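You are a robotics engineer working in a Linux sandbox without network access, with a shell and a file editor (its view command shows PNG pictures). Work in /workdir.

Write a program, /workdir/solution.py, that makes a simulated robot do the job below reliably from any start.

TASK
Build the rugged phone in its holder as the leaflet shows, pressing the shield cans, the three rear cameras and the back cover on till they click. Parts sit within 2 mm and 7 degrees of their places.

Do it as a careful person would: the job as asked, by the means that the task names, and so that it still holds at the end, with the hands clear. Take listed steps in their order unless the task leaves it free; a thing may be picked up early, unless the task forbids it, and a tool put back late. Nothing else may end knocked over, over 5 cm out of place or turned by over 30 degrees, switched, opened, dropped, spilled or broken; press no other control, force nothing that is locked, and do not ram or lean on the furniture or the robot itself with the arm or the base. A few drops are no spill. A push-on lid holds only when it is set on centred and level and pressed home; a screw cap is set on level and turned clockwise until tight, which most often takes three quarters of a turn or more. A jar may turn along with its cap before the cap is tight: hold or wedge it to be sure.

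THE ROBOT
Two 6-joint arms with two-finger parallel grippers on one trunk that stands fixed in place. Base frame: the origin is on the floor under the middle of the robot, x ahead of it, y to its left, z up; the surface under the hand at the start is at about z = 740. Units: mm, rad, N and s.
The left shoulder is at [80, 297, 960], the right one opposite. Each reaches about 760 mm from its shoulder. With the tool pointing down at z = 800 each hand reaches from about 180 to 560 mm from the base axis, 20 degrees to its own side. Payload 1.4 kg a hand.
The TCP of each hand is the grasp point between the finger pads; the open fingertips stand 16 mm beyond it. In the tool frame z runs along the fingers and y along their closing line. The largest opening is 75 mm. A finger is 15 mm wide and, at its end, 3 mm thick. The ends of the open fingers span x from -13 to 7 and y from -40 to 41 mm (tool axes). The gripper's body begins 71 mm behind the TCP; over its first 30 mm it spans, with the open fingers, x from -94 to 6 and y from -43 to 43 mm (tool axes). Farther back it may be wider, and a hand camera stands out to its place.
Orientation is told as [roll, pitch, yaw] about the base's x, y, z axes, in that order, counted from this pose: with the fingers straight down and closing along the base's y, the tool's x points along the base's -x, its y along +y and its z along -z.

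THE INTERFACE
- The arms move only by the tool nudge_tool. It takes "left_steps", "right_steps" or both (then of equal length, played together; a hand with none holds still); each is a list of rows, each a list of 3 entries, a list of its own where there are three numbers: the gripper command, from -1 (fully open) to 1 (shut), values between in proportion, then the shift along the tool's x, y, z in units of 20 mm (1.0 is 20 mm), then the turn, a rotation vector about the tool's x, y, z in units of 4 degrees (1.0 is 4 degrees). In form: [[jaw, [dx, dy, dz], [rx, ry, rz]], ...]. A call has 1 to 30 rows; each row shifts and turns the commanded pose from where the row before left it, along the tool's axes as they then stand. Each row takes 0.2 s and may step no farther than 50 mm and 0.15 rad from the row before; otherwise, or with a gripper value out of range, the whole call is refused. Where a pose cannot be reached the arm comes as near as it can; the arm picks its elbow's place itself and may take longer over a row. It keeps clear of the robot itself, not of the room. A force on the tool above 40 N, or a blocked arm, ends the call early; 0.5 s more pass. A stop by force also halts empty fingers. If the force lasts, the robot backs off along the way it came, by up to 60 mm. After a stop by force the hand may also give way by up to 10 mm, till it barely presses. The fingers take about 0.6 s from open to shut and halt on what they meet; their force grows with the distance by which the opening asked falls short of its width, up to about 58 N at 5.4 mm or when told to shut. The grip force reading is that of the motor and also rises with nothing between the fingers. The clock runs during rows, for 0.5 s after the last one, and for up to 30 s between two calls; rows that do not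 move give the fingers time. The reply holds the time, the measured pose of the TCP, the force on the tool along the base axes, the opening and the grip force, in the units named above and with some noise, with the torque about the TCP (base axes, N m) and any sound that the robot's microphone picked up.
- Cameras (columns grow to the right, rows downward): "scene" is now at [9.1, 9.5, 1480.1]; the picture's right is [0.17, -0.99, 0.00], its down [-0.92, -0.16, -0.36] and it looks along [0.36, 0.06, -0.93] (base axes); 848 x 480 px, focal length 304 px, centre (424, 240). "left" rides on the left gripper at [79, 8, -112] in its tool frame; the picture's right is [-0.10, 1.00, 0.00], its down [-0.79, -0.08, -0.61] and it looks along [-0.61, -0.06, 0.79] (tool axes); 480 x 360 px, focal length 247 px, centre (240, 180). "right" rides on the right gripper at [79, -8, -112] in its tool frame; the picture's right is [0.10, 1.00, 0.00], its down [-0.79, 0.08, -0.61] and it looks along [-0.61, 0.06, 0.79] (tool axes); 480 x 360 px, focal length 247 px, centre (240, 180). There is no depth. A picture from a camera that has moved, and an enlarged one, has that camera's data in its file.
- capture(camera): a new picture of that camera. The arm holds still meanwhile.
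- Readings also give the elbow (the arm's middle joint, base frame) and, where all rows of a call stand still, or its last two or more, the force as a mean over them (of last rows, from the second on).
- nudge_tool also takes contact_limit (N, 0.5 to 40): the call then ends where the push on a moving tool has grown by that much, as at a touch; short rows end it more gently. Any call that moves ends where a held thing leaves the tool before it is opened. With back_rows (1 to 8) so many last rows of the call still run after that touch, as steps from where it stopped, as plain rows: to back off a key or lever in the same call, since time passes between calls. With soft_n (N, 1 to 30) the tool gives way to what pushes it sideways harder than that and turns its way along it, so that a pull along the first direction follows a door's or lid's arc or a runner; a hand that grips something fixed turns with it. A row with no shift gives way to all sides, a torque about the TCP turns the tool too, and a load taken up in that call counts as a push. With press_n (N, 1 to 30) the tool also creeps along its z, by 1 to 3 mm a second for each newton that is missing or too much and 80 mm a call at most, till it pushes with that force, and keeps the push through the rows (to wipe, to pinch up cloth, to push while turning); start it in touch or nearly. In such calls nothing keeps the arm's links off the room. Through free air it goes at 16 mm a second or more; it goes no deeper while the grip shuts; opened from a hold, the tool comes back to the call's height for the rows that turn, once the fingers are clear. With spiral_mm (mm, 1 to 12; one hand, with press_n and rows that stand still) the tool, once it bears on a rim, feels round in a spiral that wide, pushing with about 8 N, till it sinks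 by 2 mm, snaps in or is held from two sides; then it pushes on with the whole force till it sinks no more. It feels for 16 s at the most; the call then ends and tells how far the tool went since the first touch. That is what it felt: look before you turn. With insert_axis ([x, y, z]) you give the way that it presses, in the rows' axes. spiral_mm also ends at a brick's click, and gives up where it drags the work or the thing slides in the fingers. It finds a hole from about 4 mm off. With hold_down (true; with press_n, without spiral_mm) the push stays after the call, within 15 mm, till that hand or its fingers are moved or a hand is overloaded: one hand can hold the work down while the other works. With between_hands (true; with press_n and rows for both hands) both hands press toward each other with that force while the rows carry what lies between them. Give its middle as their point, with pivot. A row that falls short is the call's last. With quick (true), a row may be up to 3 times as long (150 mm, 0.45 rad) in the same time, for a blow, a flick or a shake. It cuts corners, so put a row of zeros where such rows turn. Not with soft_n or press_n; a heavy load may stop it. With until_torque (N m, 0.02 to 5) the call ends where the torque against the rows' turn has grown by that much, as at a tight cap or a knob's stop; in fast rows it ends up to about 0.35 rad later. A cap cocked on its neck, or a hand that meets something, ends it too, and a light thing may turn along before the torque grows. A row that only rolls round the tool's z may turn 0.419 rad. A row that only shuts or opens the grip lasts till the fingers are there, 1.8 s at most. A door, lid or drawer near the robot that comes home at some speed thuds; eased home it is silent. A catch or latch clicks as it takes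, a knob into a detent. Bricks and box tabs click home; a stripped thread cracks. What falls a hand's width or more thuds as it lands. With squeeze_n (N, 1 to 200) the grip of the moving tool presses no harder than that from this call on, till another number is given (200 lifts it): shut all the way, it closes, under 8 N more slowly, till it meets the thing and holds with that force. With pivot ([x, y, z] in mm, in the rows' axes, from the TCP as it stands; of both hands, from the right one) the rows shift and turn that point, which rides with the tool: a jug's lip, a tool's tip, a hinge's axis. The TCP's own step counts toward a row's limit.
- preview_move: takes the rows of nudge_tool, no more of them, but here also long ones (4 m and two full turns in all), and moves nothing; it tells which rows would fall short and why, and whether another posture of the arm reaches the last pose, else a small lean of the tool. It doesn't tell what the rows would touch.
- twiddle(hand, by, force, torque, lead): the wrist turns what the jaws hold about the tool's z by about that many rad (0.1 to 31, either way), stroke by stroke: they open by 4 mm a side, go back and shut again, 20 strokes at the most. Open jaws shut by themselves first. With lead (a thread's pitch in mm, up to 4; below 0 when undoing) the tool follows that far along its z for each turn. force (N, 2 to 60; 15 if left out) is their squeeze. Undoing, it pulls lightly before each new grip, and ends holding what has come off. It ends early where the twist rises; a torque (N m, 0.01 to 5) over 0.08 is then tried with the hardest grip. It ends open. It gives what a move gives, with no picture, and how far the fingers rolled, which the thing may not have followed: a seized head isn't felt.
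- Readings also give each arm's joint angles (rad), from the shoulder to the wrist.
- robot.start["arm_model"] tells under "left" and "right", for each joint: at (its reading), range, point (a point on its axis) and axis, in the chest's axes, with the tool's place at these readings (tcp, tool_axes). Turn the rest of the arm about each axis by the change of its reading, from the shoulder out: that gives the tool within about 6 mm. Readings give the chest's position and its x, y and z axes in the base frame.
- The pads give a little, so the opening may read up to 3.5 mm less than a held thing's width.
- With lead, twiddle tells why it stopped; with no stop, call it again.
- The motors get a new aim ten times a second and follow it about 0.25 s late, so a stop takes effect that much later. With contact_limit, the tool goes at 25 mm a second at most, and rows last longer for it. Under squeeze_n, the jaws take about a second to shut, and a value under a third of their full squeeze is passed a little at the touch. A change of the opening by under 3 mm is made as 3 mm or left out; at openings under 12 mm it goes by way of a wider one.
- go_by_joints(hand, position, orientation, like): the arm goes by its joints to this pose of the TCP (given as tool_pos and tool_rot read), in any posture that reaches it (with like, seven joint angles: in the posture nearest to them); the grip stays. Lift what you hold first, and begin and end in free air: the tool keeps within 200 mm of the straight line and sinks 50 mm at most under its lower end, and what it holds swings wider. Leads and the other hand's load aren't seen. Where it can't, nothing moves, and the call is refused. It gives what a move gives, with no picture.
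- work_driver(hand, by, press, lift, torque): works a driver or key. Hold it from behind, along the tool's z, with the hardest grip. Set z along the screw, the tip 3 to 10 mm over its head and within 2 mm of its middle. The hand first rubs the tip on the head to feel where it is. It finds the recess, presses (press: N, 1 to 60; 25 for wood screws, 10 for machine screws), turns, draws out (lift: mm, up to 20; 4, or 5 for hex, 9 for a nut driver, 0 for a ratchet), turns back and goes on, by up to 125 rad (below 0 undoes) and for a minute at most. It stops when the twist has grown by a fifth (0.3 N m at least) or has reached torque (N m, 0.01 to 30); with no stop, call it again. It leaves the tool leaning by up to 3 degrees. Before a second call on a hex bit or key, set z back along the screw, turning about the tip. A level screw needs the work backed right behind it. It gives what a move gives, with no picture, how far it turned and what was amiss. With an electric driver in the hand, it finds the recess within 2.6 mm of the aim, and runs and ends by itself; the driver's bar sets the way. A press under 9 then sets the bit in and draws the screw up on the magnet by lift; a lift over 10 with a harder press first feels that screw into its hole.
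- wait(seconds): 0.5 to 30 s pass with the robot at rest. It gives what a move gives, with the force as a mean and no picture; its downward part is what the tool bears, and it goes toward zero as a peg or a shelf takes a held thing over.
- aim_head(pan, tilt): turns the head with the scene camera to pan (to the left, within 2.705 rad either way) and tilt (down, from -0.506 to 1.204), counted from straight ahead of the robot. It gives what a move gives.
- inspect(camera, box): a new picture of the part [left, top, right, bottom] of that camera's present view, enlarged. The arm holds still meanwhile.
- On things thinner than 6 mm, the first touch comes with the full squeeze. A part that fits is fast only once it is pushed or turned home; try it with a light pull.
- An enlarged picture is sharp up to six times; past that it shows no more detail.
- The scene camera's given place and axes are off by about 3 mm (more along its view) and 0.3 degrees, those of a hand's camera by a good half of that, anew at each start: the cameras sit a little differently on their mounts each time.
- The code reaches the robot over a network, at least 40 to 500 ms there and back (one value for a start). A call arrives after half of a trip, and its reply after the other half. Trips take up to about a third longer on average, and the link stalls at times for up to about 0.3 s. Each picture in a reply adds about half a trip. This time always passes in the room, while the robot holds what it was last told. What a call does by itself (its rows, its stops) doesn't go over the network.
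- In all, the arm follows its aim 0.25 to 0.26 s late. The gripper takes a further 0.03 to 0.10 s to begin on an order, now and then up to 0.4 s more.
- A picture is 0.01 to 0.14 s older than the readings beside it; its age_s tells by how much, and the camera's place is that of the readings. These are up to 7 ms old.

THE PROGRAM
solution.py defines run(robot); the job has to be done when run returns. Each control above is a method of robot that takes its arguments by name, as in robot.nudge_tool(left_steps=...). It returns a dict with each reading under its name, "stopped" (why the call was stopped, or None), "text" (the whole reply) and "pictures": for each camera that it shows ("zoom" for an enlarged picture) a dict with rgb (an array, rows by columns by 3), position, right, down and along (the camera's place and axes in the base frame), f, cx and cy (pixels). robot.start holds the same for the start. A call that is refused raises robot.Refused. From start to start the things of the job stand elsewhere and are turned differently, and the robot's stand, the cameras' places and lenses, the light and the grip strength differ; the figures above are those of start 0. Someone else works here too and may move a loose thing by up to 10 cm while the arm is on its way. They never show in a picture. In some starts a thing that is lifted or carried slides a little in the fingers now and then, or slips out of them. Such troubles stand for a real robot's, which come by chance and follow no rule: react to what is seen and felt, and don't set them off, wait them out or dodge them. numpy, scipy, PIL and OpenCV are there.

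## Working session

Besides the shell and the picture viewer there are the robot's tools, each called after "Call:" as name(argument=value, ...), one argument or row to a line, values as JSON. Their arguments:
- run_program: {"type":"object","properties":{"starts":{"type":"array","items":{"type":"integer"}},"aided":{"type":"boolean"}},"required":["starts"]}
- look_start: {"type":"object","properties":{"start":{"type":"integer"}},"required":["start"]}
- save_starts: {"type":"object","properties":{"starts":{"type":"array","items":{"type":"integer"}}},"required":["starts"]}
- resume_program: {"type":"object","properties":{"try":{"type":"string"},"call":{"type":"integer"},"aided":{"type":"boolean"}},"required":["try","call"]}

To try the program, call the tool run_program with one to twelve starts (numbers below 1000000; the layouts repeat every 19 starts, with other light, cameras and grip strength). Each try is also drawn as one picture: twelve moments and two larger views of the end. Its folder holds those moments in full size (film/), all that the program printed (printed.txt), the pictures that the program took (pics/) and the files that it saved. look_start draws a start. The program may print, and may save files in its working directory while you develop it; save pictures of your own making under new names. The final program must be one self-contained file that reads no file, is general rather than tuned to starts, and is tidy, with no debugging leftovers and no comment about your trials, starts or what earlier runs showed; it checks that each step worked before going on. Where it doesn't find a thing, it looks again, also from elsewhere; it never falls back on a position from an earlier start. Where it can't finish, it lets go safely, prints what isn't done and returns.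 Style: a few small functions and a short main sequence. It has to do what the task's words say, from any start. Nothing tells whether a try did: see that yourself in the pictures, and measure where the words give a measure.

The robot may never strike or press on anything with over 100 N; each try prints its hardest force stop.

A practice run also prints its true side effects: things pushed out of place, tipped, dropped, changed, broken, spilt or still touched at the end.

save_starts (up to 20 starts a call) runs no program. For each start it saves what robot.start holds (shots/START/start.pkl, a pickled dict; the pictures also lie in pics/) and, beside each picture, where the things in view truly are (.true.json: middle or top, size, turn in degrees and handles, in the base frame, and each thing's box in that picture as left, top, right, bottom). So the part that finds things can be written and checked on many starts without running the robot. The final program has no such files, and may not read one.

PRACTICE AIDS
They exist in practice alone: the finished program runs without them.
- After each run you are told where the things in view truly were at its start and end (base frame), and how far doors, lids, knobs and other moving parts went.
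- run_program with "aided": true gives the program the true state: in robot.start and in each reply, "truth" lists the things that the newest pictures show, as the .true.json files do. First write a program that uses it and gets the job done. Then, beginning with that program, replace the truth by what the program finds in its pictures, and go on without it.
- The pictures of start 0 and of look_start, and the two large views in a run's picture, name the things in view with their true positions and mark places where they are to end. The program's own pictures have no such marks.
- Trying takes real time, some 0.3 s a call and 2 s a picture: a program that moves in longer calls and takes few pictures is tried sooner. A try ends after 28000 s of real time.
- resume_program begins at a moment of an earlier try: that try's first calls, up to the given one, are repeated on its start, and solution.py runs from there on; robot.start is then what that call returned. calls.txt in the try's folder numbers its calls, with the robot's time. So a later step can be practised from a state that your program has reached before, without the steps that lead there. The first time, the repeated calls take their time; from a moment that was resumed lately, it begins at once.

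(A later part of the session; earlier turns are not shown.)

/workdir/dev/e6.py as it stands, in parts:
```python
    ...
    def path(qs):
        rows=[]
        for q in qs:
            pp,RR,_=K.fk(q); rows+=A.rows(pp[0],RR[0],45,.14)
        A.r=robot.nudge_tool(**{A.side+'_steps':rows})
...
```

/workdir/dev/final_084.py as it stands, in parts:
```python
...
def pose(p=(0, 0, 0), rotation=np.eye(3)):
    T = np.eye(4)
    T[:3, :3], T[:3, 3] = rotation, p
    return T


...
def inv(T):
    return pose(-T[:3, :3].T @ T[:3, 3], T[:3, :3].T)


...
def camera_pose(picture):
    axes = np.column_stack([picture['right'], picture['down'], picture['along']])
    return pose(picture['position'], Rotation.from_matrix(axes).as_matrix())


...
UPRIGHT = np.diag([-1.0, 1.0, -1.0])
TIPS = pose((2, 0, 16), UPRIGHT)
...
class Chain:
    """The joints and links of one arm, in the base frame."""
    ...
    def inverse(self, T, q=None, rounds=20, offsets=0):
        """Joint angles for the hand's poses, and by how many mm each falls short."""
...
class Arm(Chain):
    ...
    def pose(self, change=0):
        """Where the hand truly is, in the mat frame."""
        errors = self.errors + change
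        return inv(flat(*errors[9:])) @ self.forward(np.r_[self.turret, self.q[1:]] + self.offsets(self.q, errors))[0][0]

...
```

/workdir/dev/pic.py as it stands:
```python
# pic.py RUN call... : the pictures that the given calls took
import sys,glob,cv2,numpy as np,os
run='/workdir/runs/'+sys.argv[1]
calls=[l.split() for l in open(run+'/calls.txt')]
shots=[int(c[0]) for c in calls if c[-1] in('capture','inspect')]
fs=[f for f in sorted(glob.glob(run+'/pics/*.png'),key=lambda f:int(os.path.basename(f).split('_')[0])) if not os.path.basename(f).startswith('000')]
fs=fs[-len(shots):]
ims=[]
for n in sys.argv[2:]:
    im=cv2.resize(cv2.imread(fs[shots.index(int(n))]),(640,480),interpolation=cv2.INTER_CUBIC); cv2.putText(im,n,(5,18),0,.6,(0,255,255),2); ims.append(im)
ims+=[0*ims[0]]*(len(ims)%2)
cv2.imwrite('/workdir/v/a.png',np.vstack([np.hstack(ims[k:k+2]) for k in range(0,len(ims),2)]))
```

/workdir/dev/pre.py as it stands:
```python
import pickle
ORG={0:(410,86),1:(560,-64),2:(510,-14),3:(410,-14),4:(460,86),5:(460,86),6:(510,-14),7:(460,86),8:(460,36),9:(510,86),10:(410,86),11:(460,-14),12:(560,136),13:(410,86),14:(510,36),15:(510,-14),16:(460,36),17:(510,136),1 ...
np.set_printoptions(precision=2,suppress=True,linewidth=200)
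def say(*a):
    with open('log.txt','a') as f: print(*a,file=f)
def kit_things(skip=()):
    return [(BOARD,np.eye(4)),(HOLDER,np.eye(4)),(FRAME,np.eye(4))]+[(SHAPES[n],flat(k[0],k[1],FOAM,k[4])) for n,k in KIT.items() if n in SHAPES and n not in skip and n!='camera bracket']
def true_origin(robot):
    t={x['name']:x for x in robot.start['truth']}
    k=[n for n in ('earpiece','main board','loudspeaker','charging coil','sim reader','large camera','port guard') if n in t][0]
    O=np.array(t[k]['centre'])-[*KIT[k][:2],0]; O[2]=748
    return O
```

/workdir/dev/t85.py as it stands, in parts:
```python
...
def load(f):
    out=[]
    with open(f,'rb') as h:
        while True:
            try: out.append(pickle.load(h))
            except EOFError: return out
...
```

View /workdir/v/b.png

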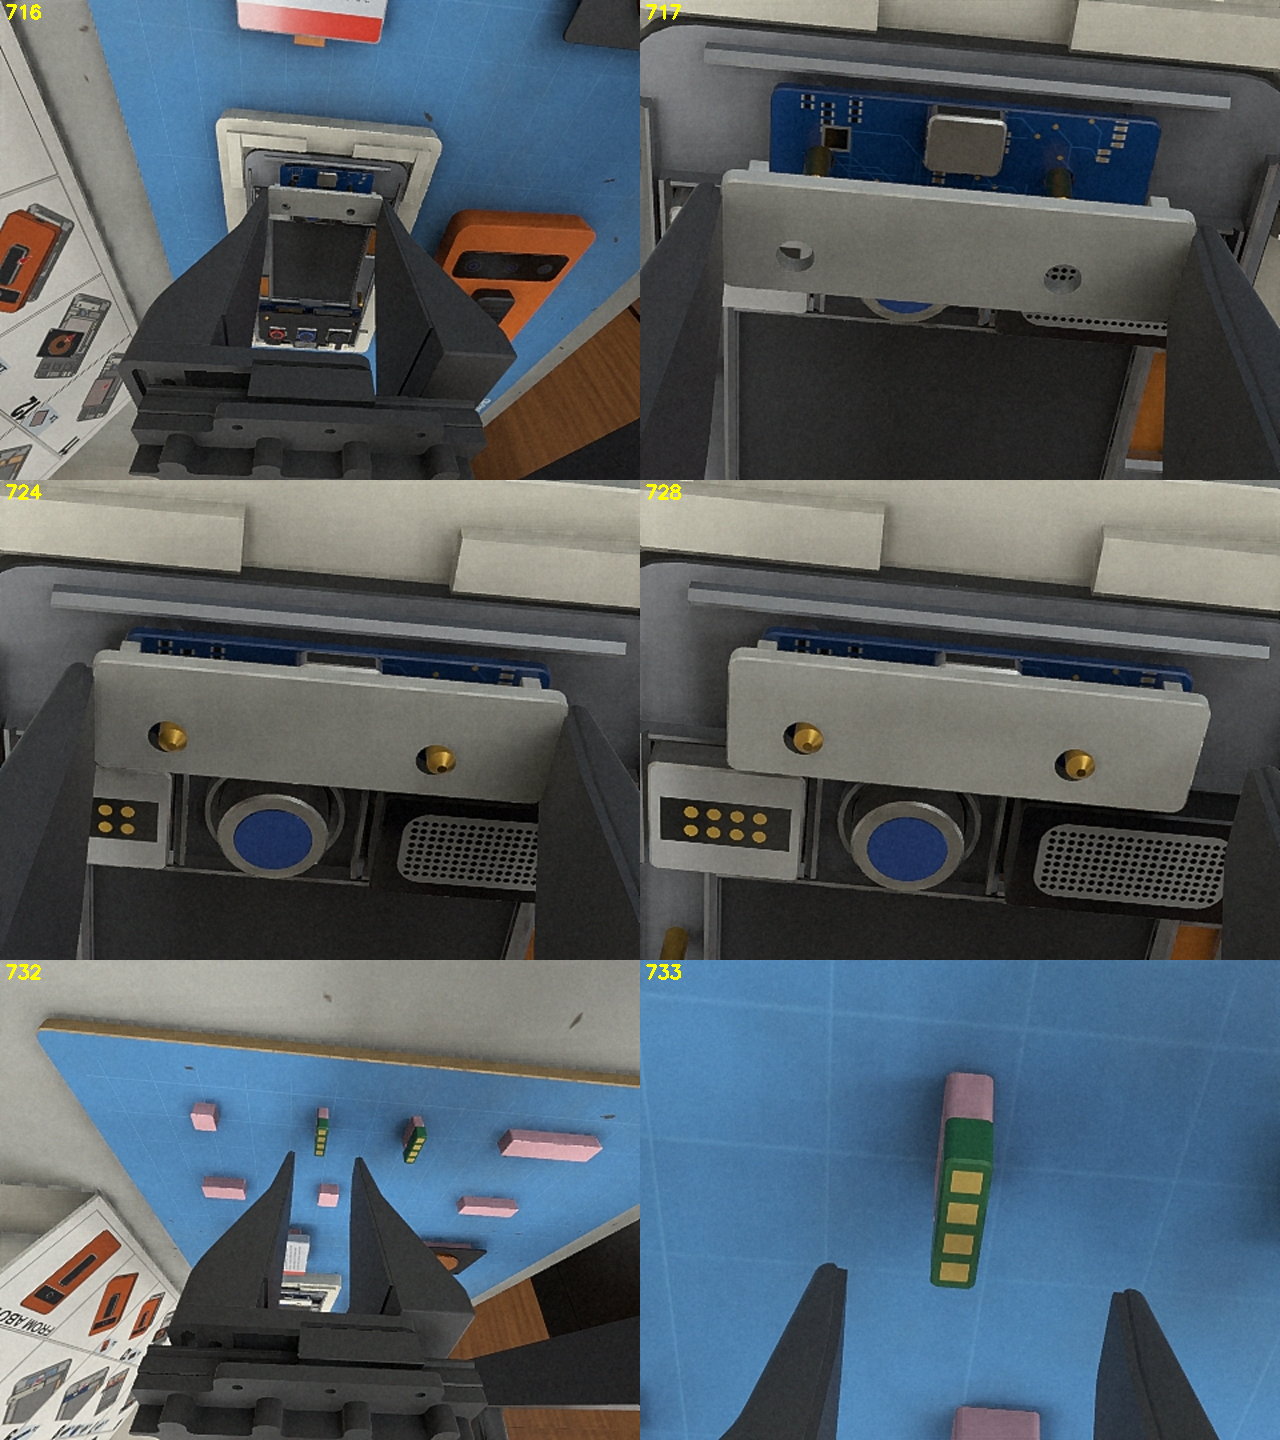

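View /workdir/v/a.png

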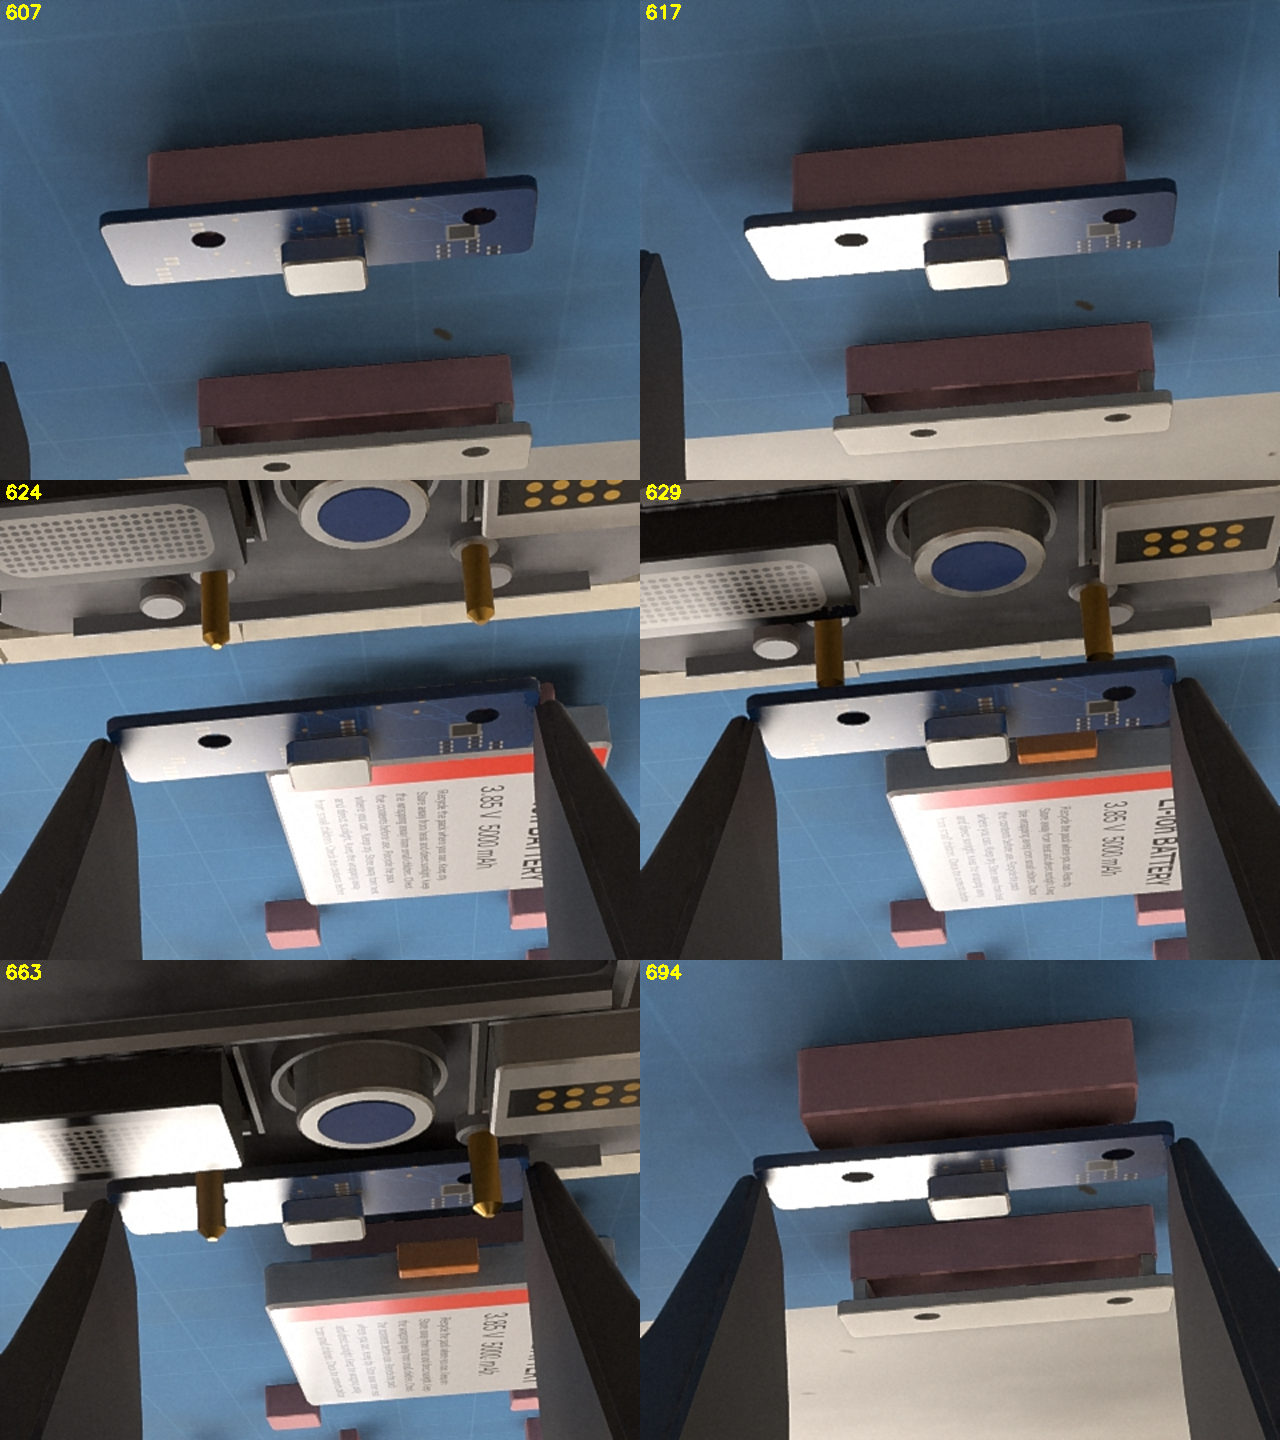

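```bash
cd /workdir; python3 dev/pic.py 084_start201 735 736 741 742 751 755; cp v/a.png v/b.png; python3 dev/pic.py 084_start202 633 641 698 715 719 733
```

```text
(no output)
```

View /workdir/v/b.png

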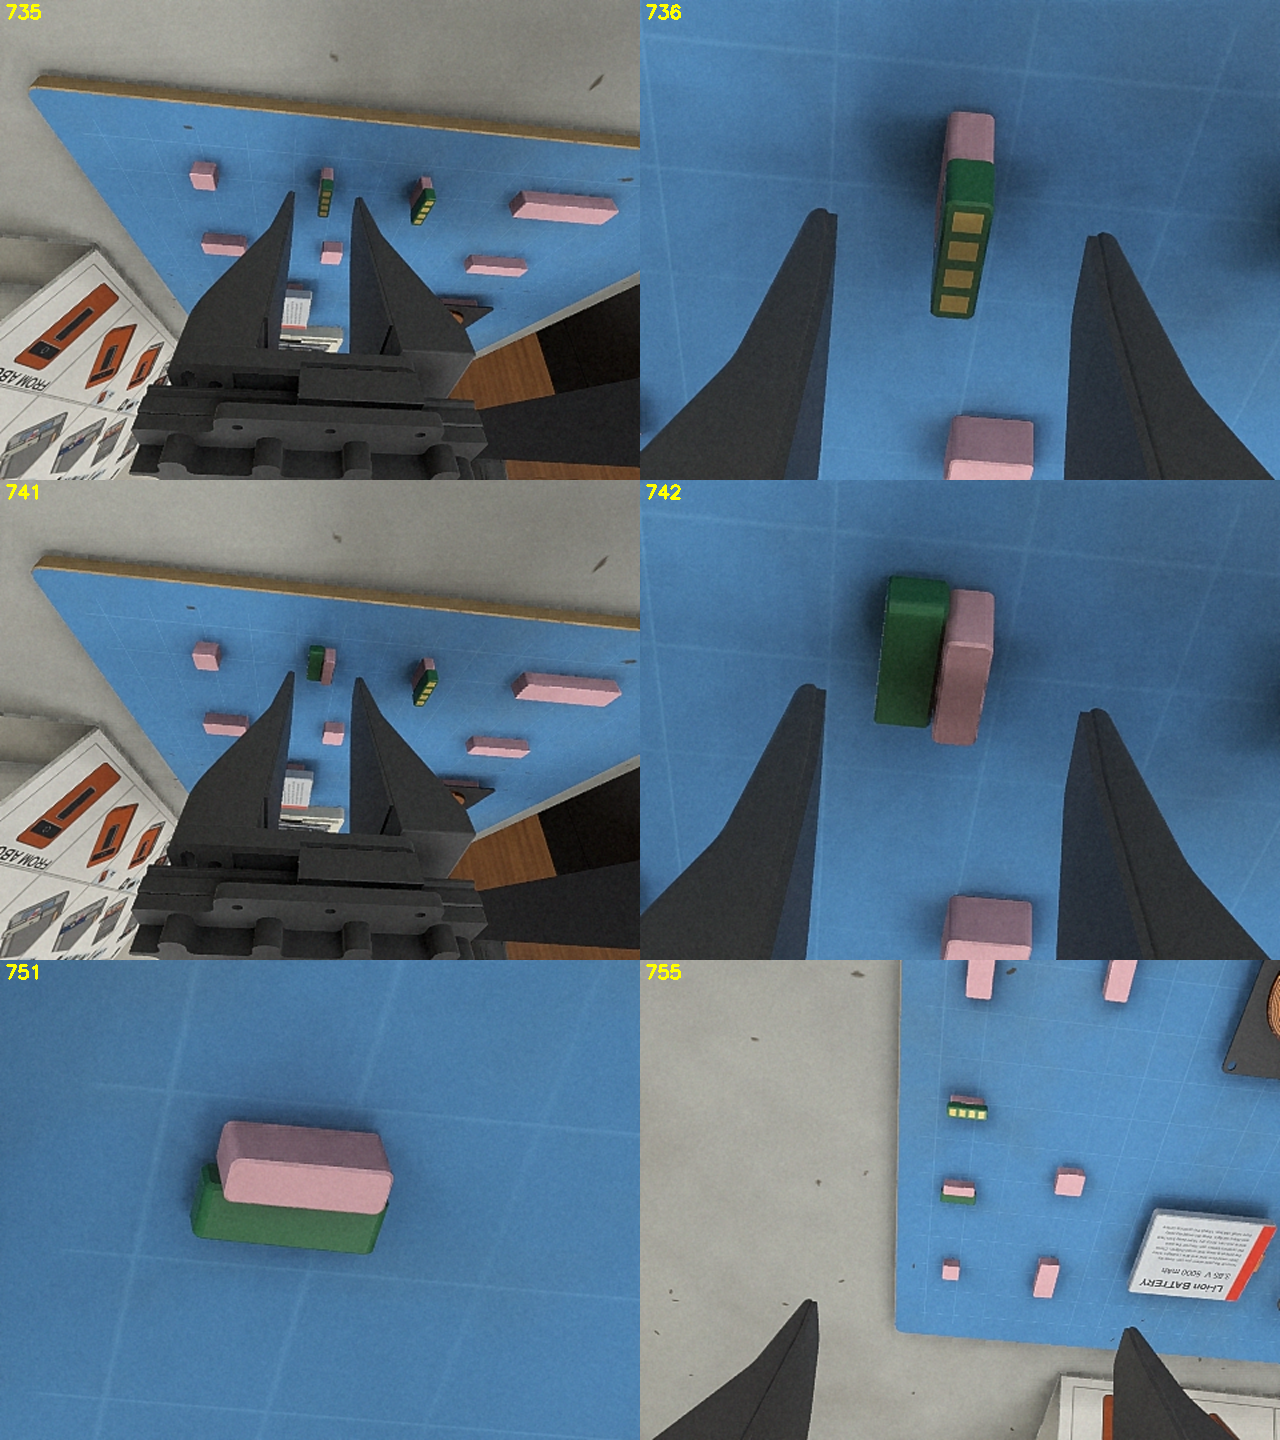

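View /workdir/v/a.png

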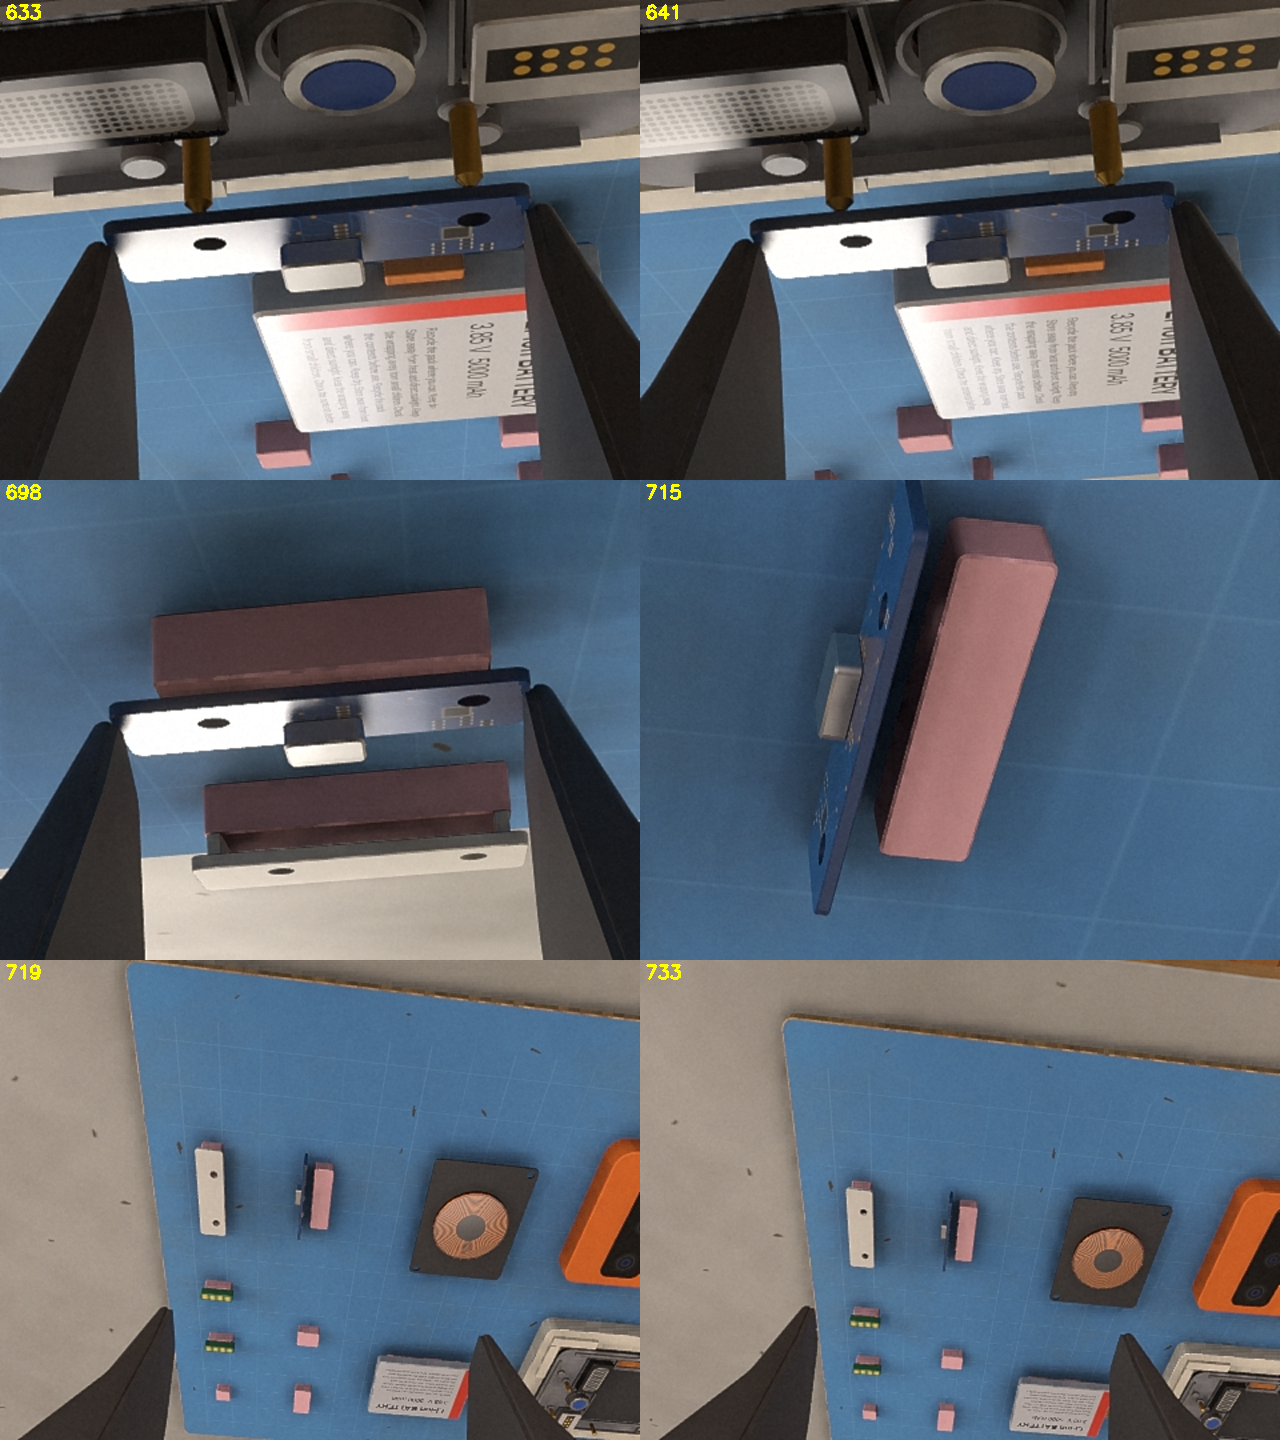

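```bash
cd /workdir; cat > dev/rd.py <<'E'
# rd.py RUN from to : read hand poses and joint angles at the wide pictures
import sys,glob,json,os,pickle
exec(open('/workdir/dev/final_084.py').read()); np.set_printoptions(precision=2,suppress=True,linewidth=200)
exec([l for l in open('/workdir/dev/pre.py') if l.startswith('ORG')][0])
run='/workdir/runs/'+sys.argv[1]; start=int(run.split('start')[1])
calls=[l.split() for l in open(run+'/calls.txt')]
shots=[int(c[0]) for c in calls if c[-1] in('capture','inspect')]
fs=[f for f in sorted(glob.glob(run+'/pics/*.json'),key=lambda f:int(os.path.basename(f).split('_')[0])) if not os.path.basename(f).startswith('000')][-len(shots):]
first=pickle.load(open('/workdir/shots/%d/start.pkl'%(start%19),'rb'))
for n,f in zip(shots,fs):
    side=f.split('_')[-1][:-5]
    if int(sys.argv[2])<=n<=int(sys.argv[3]) and side in('left','right'):
        ch=Chain(first,side); rd=pose(first[side+'_tool_pos'],Rotation.from_euler('xyz',first[side+'_tool_rot']).as_matrix()@UPRIGHT)@TIPS
        mount=inv(rd)@camera_pose(first['pictures'][side]); j=json.load(open(f)); j=j.get('camera',j) if isinstance(j.get('camera'),dict) else j
        H=camera_pose(j)@inv(mount); q,short=ch.inverse(H,rounds=40)
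        print(n,side,H[:3,3]-(*ORG[start%19],748),'yaw %.0f tilt %.0f'%(np.degrees(np.arctan2(-H[0,1],H[1,1])),np.degrees(np.arcsin(H[2,0]))),'q',q[0],'room',np.minimum(q-ch.range[0],ch.range[1]-q)[0].min().round(2))
E
cat runs/084_start202/pics/998_zoom.json 2>/dev/null | head -c 400; echo; python3 dev/rd.py 084_start202 470 700; python3 dev/rd.py 084_start201 720 745; echo; grep -h "crept" runs/080_*/log.txt | sed 's/\[[0-9]*\]//g' | head -30; echo; grep -h "crept" runs/08[123]_*/log.txt | sed 's/\[[0-9]*\]//g' | head -30; grep -c gripped runs/080_*/log.txt runs/083_*/log.txt | tr '\n' ' '
```

```text
478 right [  47.08 -250.23   35.52] yaw -1 tilt 41 q [0.38 0.9  1.4  0.16 1.82 0.32] room 0.98
483 right [  45.84 -250.7    19.38] yaw -2 tilt 41 q [0.38 0.92 1.42 0.12 1.82 0.33] room 1.0
490 right [-19.19 -50.1   35.74] yaw -1 tilt 41 q [0.77 1.17 0.84 0.57 2.04 0.66] room 0.42
494 right [-20.48 -48.9   28.47] yaw -1 tilt 41 q [0.77 1.17 0.86 0.54 2.04 0.67] room 0.44
498 right [-21.52 -49.09  40.03] yaw -2 tilt 42 q [0.78 1.17 0.83 0.58 2.08 0.68] room 0.41
503 right [  46.14 -311.15   34.72] yaw 28 tilt 41 q [ 0.17  0.83  1.52  0.1   1.36 -0.24] room 1.1
507 right [  45.83 -311.24   17.05] yaw 28 tilt 41 q [ 0.18  0.87  1.53  0.04  1.36 -0.24] room 1.11
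514 right [  4.57 -49.08  37.16] yaw 29 tilt 41 q [0.67 1.13 0.95 0.35 1.68 0.14] room 0.53
518 right [  6.52 -49.17  28.1 ] yaw 28 tilt 42 q [0.67 1.14 0.96 0.32 1.67 0.15] room 0.54
523 right [  5.9  -48.52  28.45] yaw 28 tilt 43 q [0.67 1.12 1.01 0.26 1.67 0.15] room 0.59
530 right [  6.27 -48.68  28.45] yaw 28 tilt 43 q [0.67 1.12 1.01 0.26 1.67 0.15] room 0.59
534 right [  6.63 -48.51  28.44] yaw 29 tilt 43 q [0.67 1.12 1.01 0.26 1.67 0.15] room 0.59
541 right [  6.82 -49.17  28.54] yaw 28 tilt 43 q [0.67 1.12 1.01 0.26 1.67 0.15] room 0.59
546 right [  6.69 -49.41  28.53] yaw 28 tilt 43 q [0.67 1.12 1.01 0.26 1.67 0.15] room 0.59
550 right [  6.89 -49.46  37.31] yaw 27 tilt 43 q [0.68 1.11 0.98 0.3  1.7  0.15] room 0.56
555 right [ -24.42 -251.96   27.22] yaw 88 tilt 15 q [ 0.36  1.06  0.96  1.    1.33 -1.16] room 0.51
558 right [ -23.39 -251.61   13.08] yaw 88 tilt 15 q [ 0.36  1.08  0.97  0.97  1.33 -1.17] room 0.55
565 right [-139.52 -214.74   10.5 ] yaw -2 tilt 16 q [0.55 0.7  1.71 0.48 1.72 0.57] room 1.03
569 right [-139.54 -214.94    4.76] yaw -1 tilt 15 q [0.54 0.73 1.7  0.49 1.69 0.56] room 1.03
573 right [-139.27 -215.19   17.33] yaw -1 tilt 15 q [0.55 0.7  1.68 0.53 1.72 0.56] room 0.98
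583 left [-137.65 -229.42   25.4 ] yaw -1 tilt 27 q [0.88 0.97 1.17 0.66 1.9  0.82] room 0.75
586 left [-140.5  -230.93   10.02] yaw -0 tilt 27 q [0.88 1.   1.19 0.62 1.9  0.83] room 0.77
593 left [ 28.98 -62.93  34.72] yaw -1 tilt 26 q [0.43 1.12 0.85 0.74 1.73 0.39] room 0.43
597 left [ 29.42 -61.93  24.03] yaw -1 tilt 26 q [0.42 1.13 0.87 0.7  1.73 0.38] room 0.45
601 left [ 27.47 -60.54  32.5 ] yaw -0 tilt 27 q [0.44 1.13 0.85 0.74 1.77 0.39] room 0.43
606 left [-127.45 -261.52   31.27] yaw -90 tilt 36 q [ 0.76  0.99  1.17  0.5   1.13 -0.71] room 0.75
611 left [-127.84 -263.89   16.58] yaw -91 tilt 37 q [ 0.77  1.03  1.16  0.48  1.13 -0.72] room 0.74
616 left [-127.6  -264.3    18.11] yaw -91 tilt 37 q [ 0.77  1.02  1.16  0.48  1.13 -0.72] room 0.74
623 left [  1.4  -79.62  42.27] yaw -91 tilt 36 q [ 0.34  1.12  0.85  0.91  0.99 -1.18] room 0.43
628 left [  2.61 -83.5   32.44] yaw -91 tilt 37 q [ 0.34  1.12  0.89  0.86  0.98 -1.17] room 0.47
632 left [  1.87 -83.64  32.42] yaw -91 tilt 37 q [ 0.34  1.13  0.88  0.86  0.97 -1.18] room 0.46
636 left [  2.98 -84.12  32.5 ] yaw -91 tilt 38 q [ 0.33  1.12  0.89  0.85  0.95 -1.18] room 0.47
640 left [  2.28 -84.6   32.54] yaw -91 tilt 38 q [ 0.33  1.12  0.89  0.85  0.96 -1.18] room 0.47
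647 left [  1.19 -85.26  24.45] yaw -91 tilt 39 q [ 0.33  1.13  0.91  0.82  0.94 -1.18] room 0.49
651 left [  2.49 -84.82  24.69] yaw -91 tilt 39 q [ 0.33  1.13  0.91  0.82  0.95 -1.18] room 0.49
655 left [  1.95 -85.21  32.69] yaw -91 tilt 40 q [ 0.33  1.12  0.91  0.83  0.92 -1.18] room 0.49
662 left [  0.67 -84.83  24.21] yaw -91 tilt 39 q [ 0.33  1.13  0.91  0.82  0.94 -1.18] room 0.49
669 left [  2.7  -84.94  32.48] yaw -91 tilt 40 q [ 0.32  1.12  0.91  0.82  0.93 -1.18] room 0.49
676 left [  2.04 -85.93  24.43] yaw -91 tilt 41 q [ 0.32  1.13  0.93  0.8   0.91 -1.18] room 0.51
680 left [  1.86 -85.83  24.52] yaw -91 tilt 41 q [ 0.32  1.13  0.93  0.8   0.9  -1.18] room 0.51
687 left [  1.44 -85.59  24.64] yaw -91 tilt 41 q [ 0.32  1.13  0.93  0.8   0.91 -1.18] room 0.51
693 left [-129.33 -269.07   20.43] yaw -91 tilt 40 q [ 0.76  0.99  1.24  0.38  1.09 -0.7 ] room 0.82
697 left [-128.79 -268.39   17.9 ] yaw -91 tilt 41 q [ 0.75  0.99  1.26  0.35  1.07 -0.7 ] room 0.84
723 right [ -0.55 -67.01  22.21] yaw 91 tilt 8 q [ 0.55  0.89  1.31  0.86  1.46 -1.04] room 0.65
727 right [  2.08 -66.46  33.93] yaw 91 tilt 7 q [ 0.55  0.88  1.29  0.9   1.49 -1.04] room 0.62
732 right [ -10.88 -316.08   26.64] yaw 91 tilt 21 q [-0.14  0.64  1.75  0.78  1.2  -1.73] room 0.31
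735 right [  -9.01 -315.97   13.93] yaw 91 tilt 21 q [-0.14  0.66  1.77  0.73  1.2  -1.73] room 0.31
741 right [  -7.73 -316.19   13.89] yaw 91 tilt 21 q [-0.14  0.66  1.77  0.72  1.2  -1.73] room 0.31

  crept [-2.17  4.18  9.5 ]
  crept [-0.38  0.15 -1.41]
  crept [-1.25 -0.12  2.13]
  crept [ 1.13 -0.47  1.74]

  crept [-0.88 -1.07 -1.3 ] 21
  crept [ 1.52 -2.23  3.72] 0
  crept [ 0.11 -1.82  6.71] 0
  crept [-1.87 -1.82  6.76] 0
  crept [-0.47 -1.64  7.02] 0
  crept [-1.88 -0.77  7.77] 0
  crept [ 1.95 -2.57  5.89] 0
  crept [ 1.28 -2.08  1.2 ] 0
  crept [-0.61 -0.28  0.82] 0
runs/080_start184/log.txt:21 runs/080_start185/log.txt:22 runs/080_start186/log.txt:21 runs/080_start187/log.txt:20 runs/080_start188/log.txt:25 runs/080_start189/log.txt:22 runs/080_start190/log.txt:14 runs/080_start191/log.txt:24 runs/080_start192/log.txt:21 runs/080_start193/log.txt:21 runs/080_start194/log.txt:21 runs/080_start195/log.txt:21 runs/083_start0/log.txt:10 runs/083_start1/log.txt:9 runs/083_start12/log.txt:13 runs/083_start2/log.txt:10 runs/083_start3/log.txt:5 runs/083_start8/log.txt:14 
```

```bash
cd /workdir; awk '$2>225 && $2<620' runs/084_start203/calls.txt | awk '{printf "%s:%s ", $1,substr($4,1,1)}' | fold -w 220; echo; python3 dev/rd.py 084_start203 150 470 | cut -c1-120 | head -90
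```

```text
129:n 130:g 131:n 132:c 133:i 134:n 135:n 136:n 137:c 138:i 139:n 140:n 141:c 142:i 143:n 144:g 145:n 146:n 147:c 148:i 149:n 150:n 151:n 152:c 153:i 154:n 155:c 156:i 157:n 158:n 159:n 160:g 161:n 162:c 163:i 164:n 165:
n 166:c 167:i 168:n 169:n 170:c 171:i 172:n 173:g 174:n 175:n 176:c 177:i 178:n 179:n 180:c 181:i 182:n 183:n 184:n 185:g 186:n 187:c 188:i 189:n 190:n 191:c 192:i 193:n 194:n 195:c 196:i 197:n 198:g 199:n 200:n 201:c 20
2:i 203:n 204:n 205:c 206:i 207:n 208:n 209:g 210:n 211:n 212:c 213:i 214:n 215:c 216:i 217:n 218:n 219:w 220:n 221:n 222:n 223:g 224:n 225:c 226:i 227:g 228:n 229:c 230:i 231:g 232:n 233:c 234:i 235:n 236:n 237:n 238:c 
239:i 240:n 241:n 242:n 243:c 244:i 245:n 246:n 247:n 248:c 249:i 250:n 251:n 252:n 253:c 254:i 255:n 256:n 257:n 258:c 259:i 260:n 261:n 262:n 263:c 264:i 265:n 266:n 267:n 268:c 269:i 270:n 271:n 272:n 273:n 274:g 275:
n 276:c 277:i 278:g 279:n 280:c 281:i 282:g 283:n 284:c 285:i 286:n 287:n 288:n 289:c 290:i 291:n 292:n 293:n 294:c 295:i 296:n 297:n 298:n 299:c 300:i 301:n 302:n 303:n 304:c 305:i 306:n 307:n 308:n 309:c 310:i 311:n 31
2:n 313:n 314:c 315:i 316:n 
152 left [ 45.83 331.69  16.91] yaw -89 tilt 4 q [-0.22  0.65  1.79  0.63  1.49 -1.77] room 0.27
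155 left [ 44.03 332.25  17.12] yaw -89 tilt 4 q [-0.22  0.65  1.79  0.64  1.49 -1.78] room 0.26
162 left [-24.17  65.56  33.14] yaw -89 tilt 7 q [ 0.5   0.49  1.97  0.55  1.5  -1.05] room 0.97
166 left [-26.96  65.28  21.51] yaw -89 tilt 7 q [ 0.5   0.52  1.98  0.51  1.49 -1.05] room 0.99
170 left [-25.74  65.12  37.06] yaw -89 tilt 6 q [ 0.51  0.48  1.96  0.57  1.52 -1.04] room 0.95
176 left [ 49.84 227.38  31.43] yaw 91 tilt 6 q [-0.11  0.6   1.79  0.66  1.66  1.48] room 0.56
180 left [ 49.74 225.84  15.64] yaw 91 tilt 5 q [-0.1   0.63  1.81  0.6   1.66  1.49] room 0.55
187 left [ 2.92 61.76 30.72] yaw 1 tilt 9 q [0.37 0.62 1.77 0.6  1.6  0.4 ] room 0.92
191 left [-0.01 61.52 20.45] yaw 1 tilt 9 q [0.38 0.63 1.79 0.57 1.6  0.39] room 0.95
195 left [ 0.96 63.51 34.35] yaw 1 tilt 9 q [0.39 0.61 1.77 0.62 1.63 0.4 ] room 0.9
201 left [ 43.32 279.22  27.52] yaw -89 tilt 5 q [-0.09  0.6   1.82  0.65  1.49 -1.64] room 0.4
205 left [ 44.55 282.27  16.16] yaw -89 tilt 4 q [-0.1   0.62  1.84  0.6   1.49 -1.64] room 0.4
212 left [ 43.34 281.86  14.81] yaw -89 tilt 5 q [-0.1   0.62  1.84  0.61  1.48 -1.64] room 0.39
215 left [ 45.06 282.58  15.75] yaw -89 tilt 4 q [-0.1   0.63  1.83  0.61  1.49 -1.64] room 0.4
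225 left [ 45.27 322.09  69.2 ] yaw 1 tilt 15 q [-0.26  0.56  1.69  0.64  1.54 -0.24] room 0.88
229 left [ 45.67 236.28  66.24] yaw 1 tilt 14 q [-0.05  0.53  1.75  0.61  1.57 -0.04] room 0.9
233 left [ 38.74 260.99  22.47] yaw -91 tilt -42 q [ 0.28  0.88  1.72  0.68  2.3  -1.22] room 0.79
238 left [ 38.12 263.78  24.02] yaw -91 tilt -43 q [ 0.28  0.9   1.71  0.69  2.32 -1.2 ] room 0.76
243 left [ 40.82 263.97  23.57] yaw -91 tilt -43 q [ 0.28  0.89  1.71  0.68  2.32 -1.21] room 0.77
248 left [ 40.92 263.86  24.32] yaw -91 tilt -43 q [ 0.28  0.9   1.71  0.68  2.33 -1.21] room 0.76
253 left [ 40.6  264.3   23.92] yaw -91 tilt -43 q [ 0.28  0.9   1.71  0.69  2.32 -1.21] room 0.76
258 left [ 39.35 263.89  24.37] yaw -91 tilt -43 q [ 0.28  0.9   1.71  0.69  2.33 -1.2 ] room 0.76
263 left [ 38.97 264.43  23.83] yaw -91 tilt -43 q [ 0.28  0.9   1.7   0.69  2.32 -1.2 ] room 0.76
268 left [ 38.69 264.41  23.83] yaw -91 tilt -43 q [ 0.28  0.9   1.71  0.69  2.32 -1.2 ] room 0.76
276 left [ 47.42 312.43  63.29] yaw 1 tilt 15 q [-0.24  0.56  1.71  0.61  1.53 -0.21] room 0.91
280 left [ 48.37 226.88  63.41] yaw 1 tilt 15 q [-0.03  0.53  1.76  0.59  1.57 -0.01] room 0.92
284 left [ 47.6  259.18  19.02] yaw 89 tilt 53 q [0.19 0.78 1.73 0.76 2.51 1.85] room 0.19
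289 left [ 47.94 260.51  12.11] yaw 89 tilt 54 q [0.19 0.8  1.74 0.74 2.51 1.86] room 0.18
294 left [ 47.94 258.97  12.19] yaw 88 tilt 54 q [0.2  0.8  1.74 0.74 2.51 1.85] room 0.19
299 left [ 47.29 260.88  12.71] yaw 88 tilt 54 q [0.19 0.8  1.74 0.74 2.52 1.85] room 0.19
304 left [ 46.43 258.42  10.79] yaw 89 tilt 53 q [0.2  0.8  1.74 0.74 2.5  1.86] room 0.18
309 left [ 45.99 258.44  12.72] yaw 89 tilt 54 q [0.2  0.79 1.74 0.74 2.51 1.87] room 0.17
314 left [ 42.12 259.61  12.15] yaw 88 tilt 54 q [0.2  0.79 1.75 0.75 2.51 1.85] room 0.19
319 left [ 44.12 258.66  11.54] yaw 90 tilt 53 q [0.2  0.79 1.75 0.75 2.51 1.89] room 0.15
328 left [ 48.29 308.9   63.9 ] yaw 1 tilt 15 q [-0.22  0.57  1.7   0.62  1.55 -0.2 ] room 0.89
332 left [ 46.9  228.47  64.15] yaw 1 tilt 15 q [-0.03  0.53  1.76  0.59  1.57 -0.02] room 0.92
336 left [ 37.75 260.53  19.46] yaw -90 tilt -35 q [ 0.25  0.82  1.77  0.63  2.18 -1.28] room 0.76
341 left [ 39.35 261.58   9.49] yaw -89 tilt -35 q [ 0.25  0.85  1.76  0.6   2.19 -1.24] room 0.8
346 left [ 40.91 260.43   9.58] yaw -89 tilt -35 q [ 0.25  0.85  1.76  0.59  2.19 -1.24] room 0.8
351 left [ 40.56 262.38   9.8 ] yaw -89 tilt -35 q [ 0.24  0.85  1.76  0.59  2.19 -1.24] room 0.8
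356 left [ 38.82 262.27  10.03] yaw -88 tilt -35 q [ 0.25  0.85  1.76  0.6   2.19 -1.24] room 0.8
361 left [ 40.23 261.38   9.86] yaw -88 tilt -35 q [ 0.25  0.85  1.75  0.6   2.19 -1.23] room 0.81
366 left [ 39.71 262.09   9.99] yaw -88 tilt -35 q [ 0.25  0.85  1.76  0.6   2.2  -1.23] room 0.81
370 left [ 40.9  259.95   8.18] yaw -89 tilt -35 q [ 0.25  0.86  1.75  0.6   2.19 -1.24] room 0.8
382 left [ 56.37 310.17  56.63] yaw 1 tilt 15 q [-0.23  0.6   1.67  0.6   1.54 -0.2 ] room 0.91
386 left [ 58.7  223.4   59.69] yaw 1 tilt 15 q [-0.02  0.57  1.72  0.59  1.57 -0.01] room 0.92
390 left [ 41.93 260.28  20.97] yaw -82 tilt -43 q [ 0.27  1.02  1.48  0.93  2.29 -1.02] room 0.58
395 left [ 44.48 262.21  16.04] yaw -82 tilt -43 q [ 0.27  1.03  1.47  0.91  2.3  -1.02] room 0.6
400 left [ 44.4  265.53  17.8 ] yaw -82 tilt -44 q [ 0.26  1.03  1.47  0.91  2.31 -1.02] room 0.6
405 left [ 45.01 266.5   18.67] yaw -82 tilt -45 q [ 0.26  1.04  1.47  0.92  2.32 -1.02] room 0.59
410 left [ 45.52 265.7   17.91] yaw -83 tilt -44 q [ 0.26  1.03  1.47  0.91  2.32 -1.03] room 0.6
415 left [ 45.55 265.04  18.1 ] yaw -83 tilt -44 q [ 0.26  1.03  1.47  0.91  2.32 -1.03] room 0.6
420 left [ 46.2  264.63  17.74] yaw -83 tilt -44 q [ 0.26  1.04  1.47  0.92  2.31 -1.03] room 0.6
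425 left [ 46.45 265.31  17.94] yaw -83 tilt -45 q [ 0.26  1.04  1.46  0.92  2.32 -1.03] room 0.59
433 left [ 52.11 313.82  64.28] yaw 1 tilt 15 q [-0.24  0.58  1.68  0.62  1.53 -0.21] room 0.89
437 left [ 53.62 227.31  64.49] yaw 1 tilt 15 q [-0.03  0.54  1.73  0.6   1.57 -0.01] room 0.91
442 left [ 53.07 259.34  15.62] yaw 96 tilt 45 q [0.13 0.79 1.64 0.85 2.36 1.91] room 0.13
447 left [ 52.62 260.06   6.8 ] yaw 96 tilt 45 q [0.13 0.81 1.65 0.83 2.36 1.92] room 0.12
451 left [ 52.22 261.25   4.39] yaw 96 tilt 45 q [0.13 0.82 1.64 0.83 2.36 1.9 ] room 0.14
458 left [31.77 66.76 32.46] yaw 91 tilt -5 q [0.23 0.59 1.86 0.6  1.5  1.82] room 0.22
462 left [32.21 64.11 23.06] yaw 91 tilt -6 q [0.23 0.61 1.87 0.57 1.48 1.82] room 0.22
466 left [33.96 63.94 37.65] yaw 91 tilt -5 q [0.24 0.58 1.84 0.62 1.5  1.83] room 0.21
```

```bash
cd /workdir; python3 dev/pic.py 084_start203 206 213 216 226 230 467
```

```text
(no output)
```

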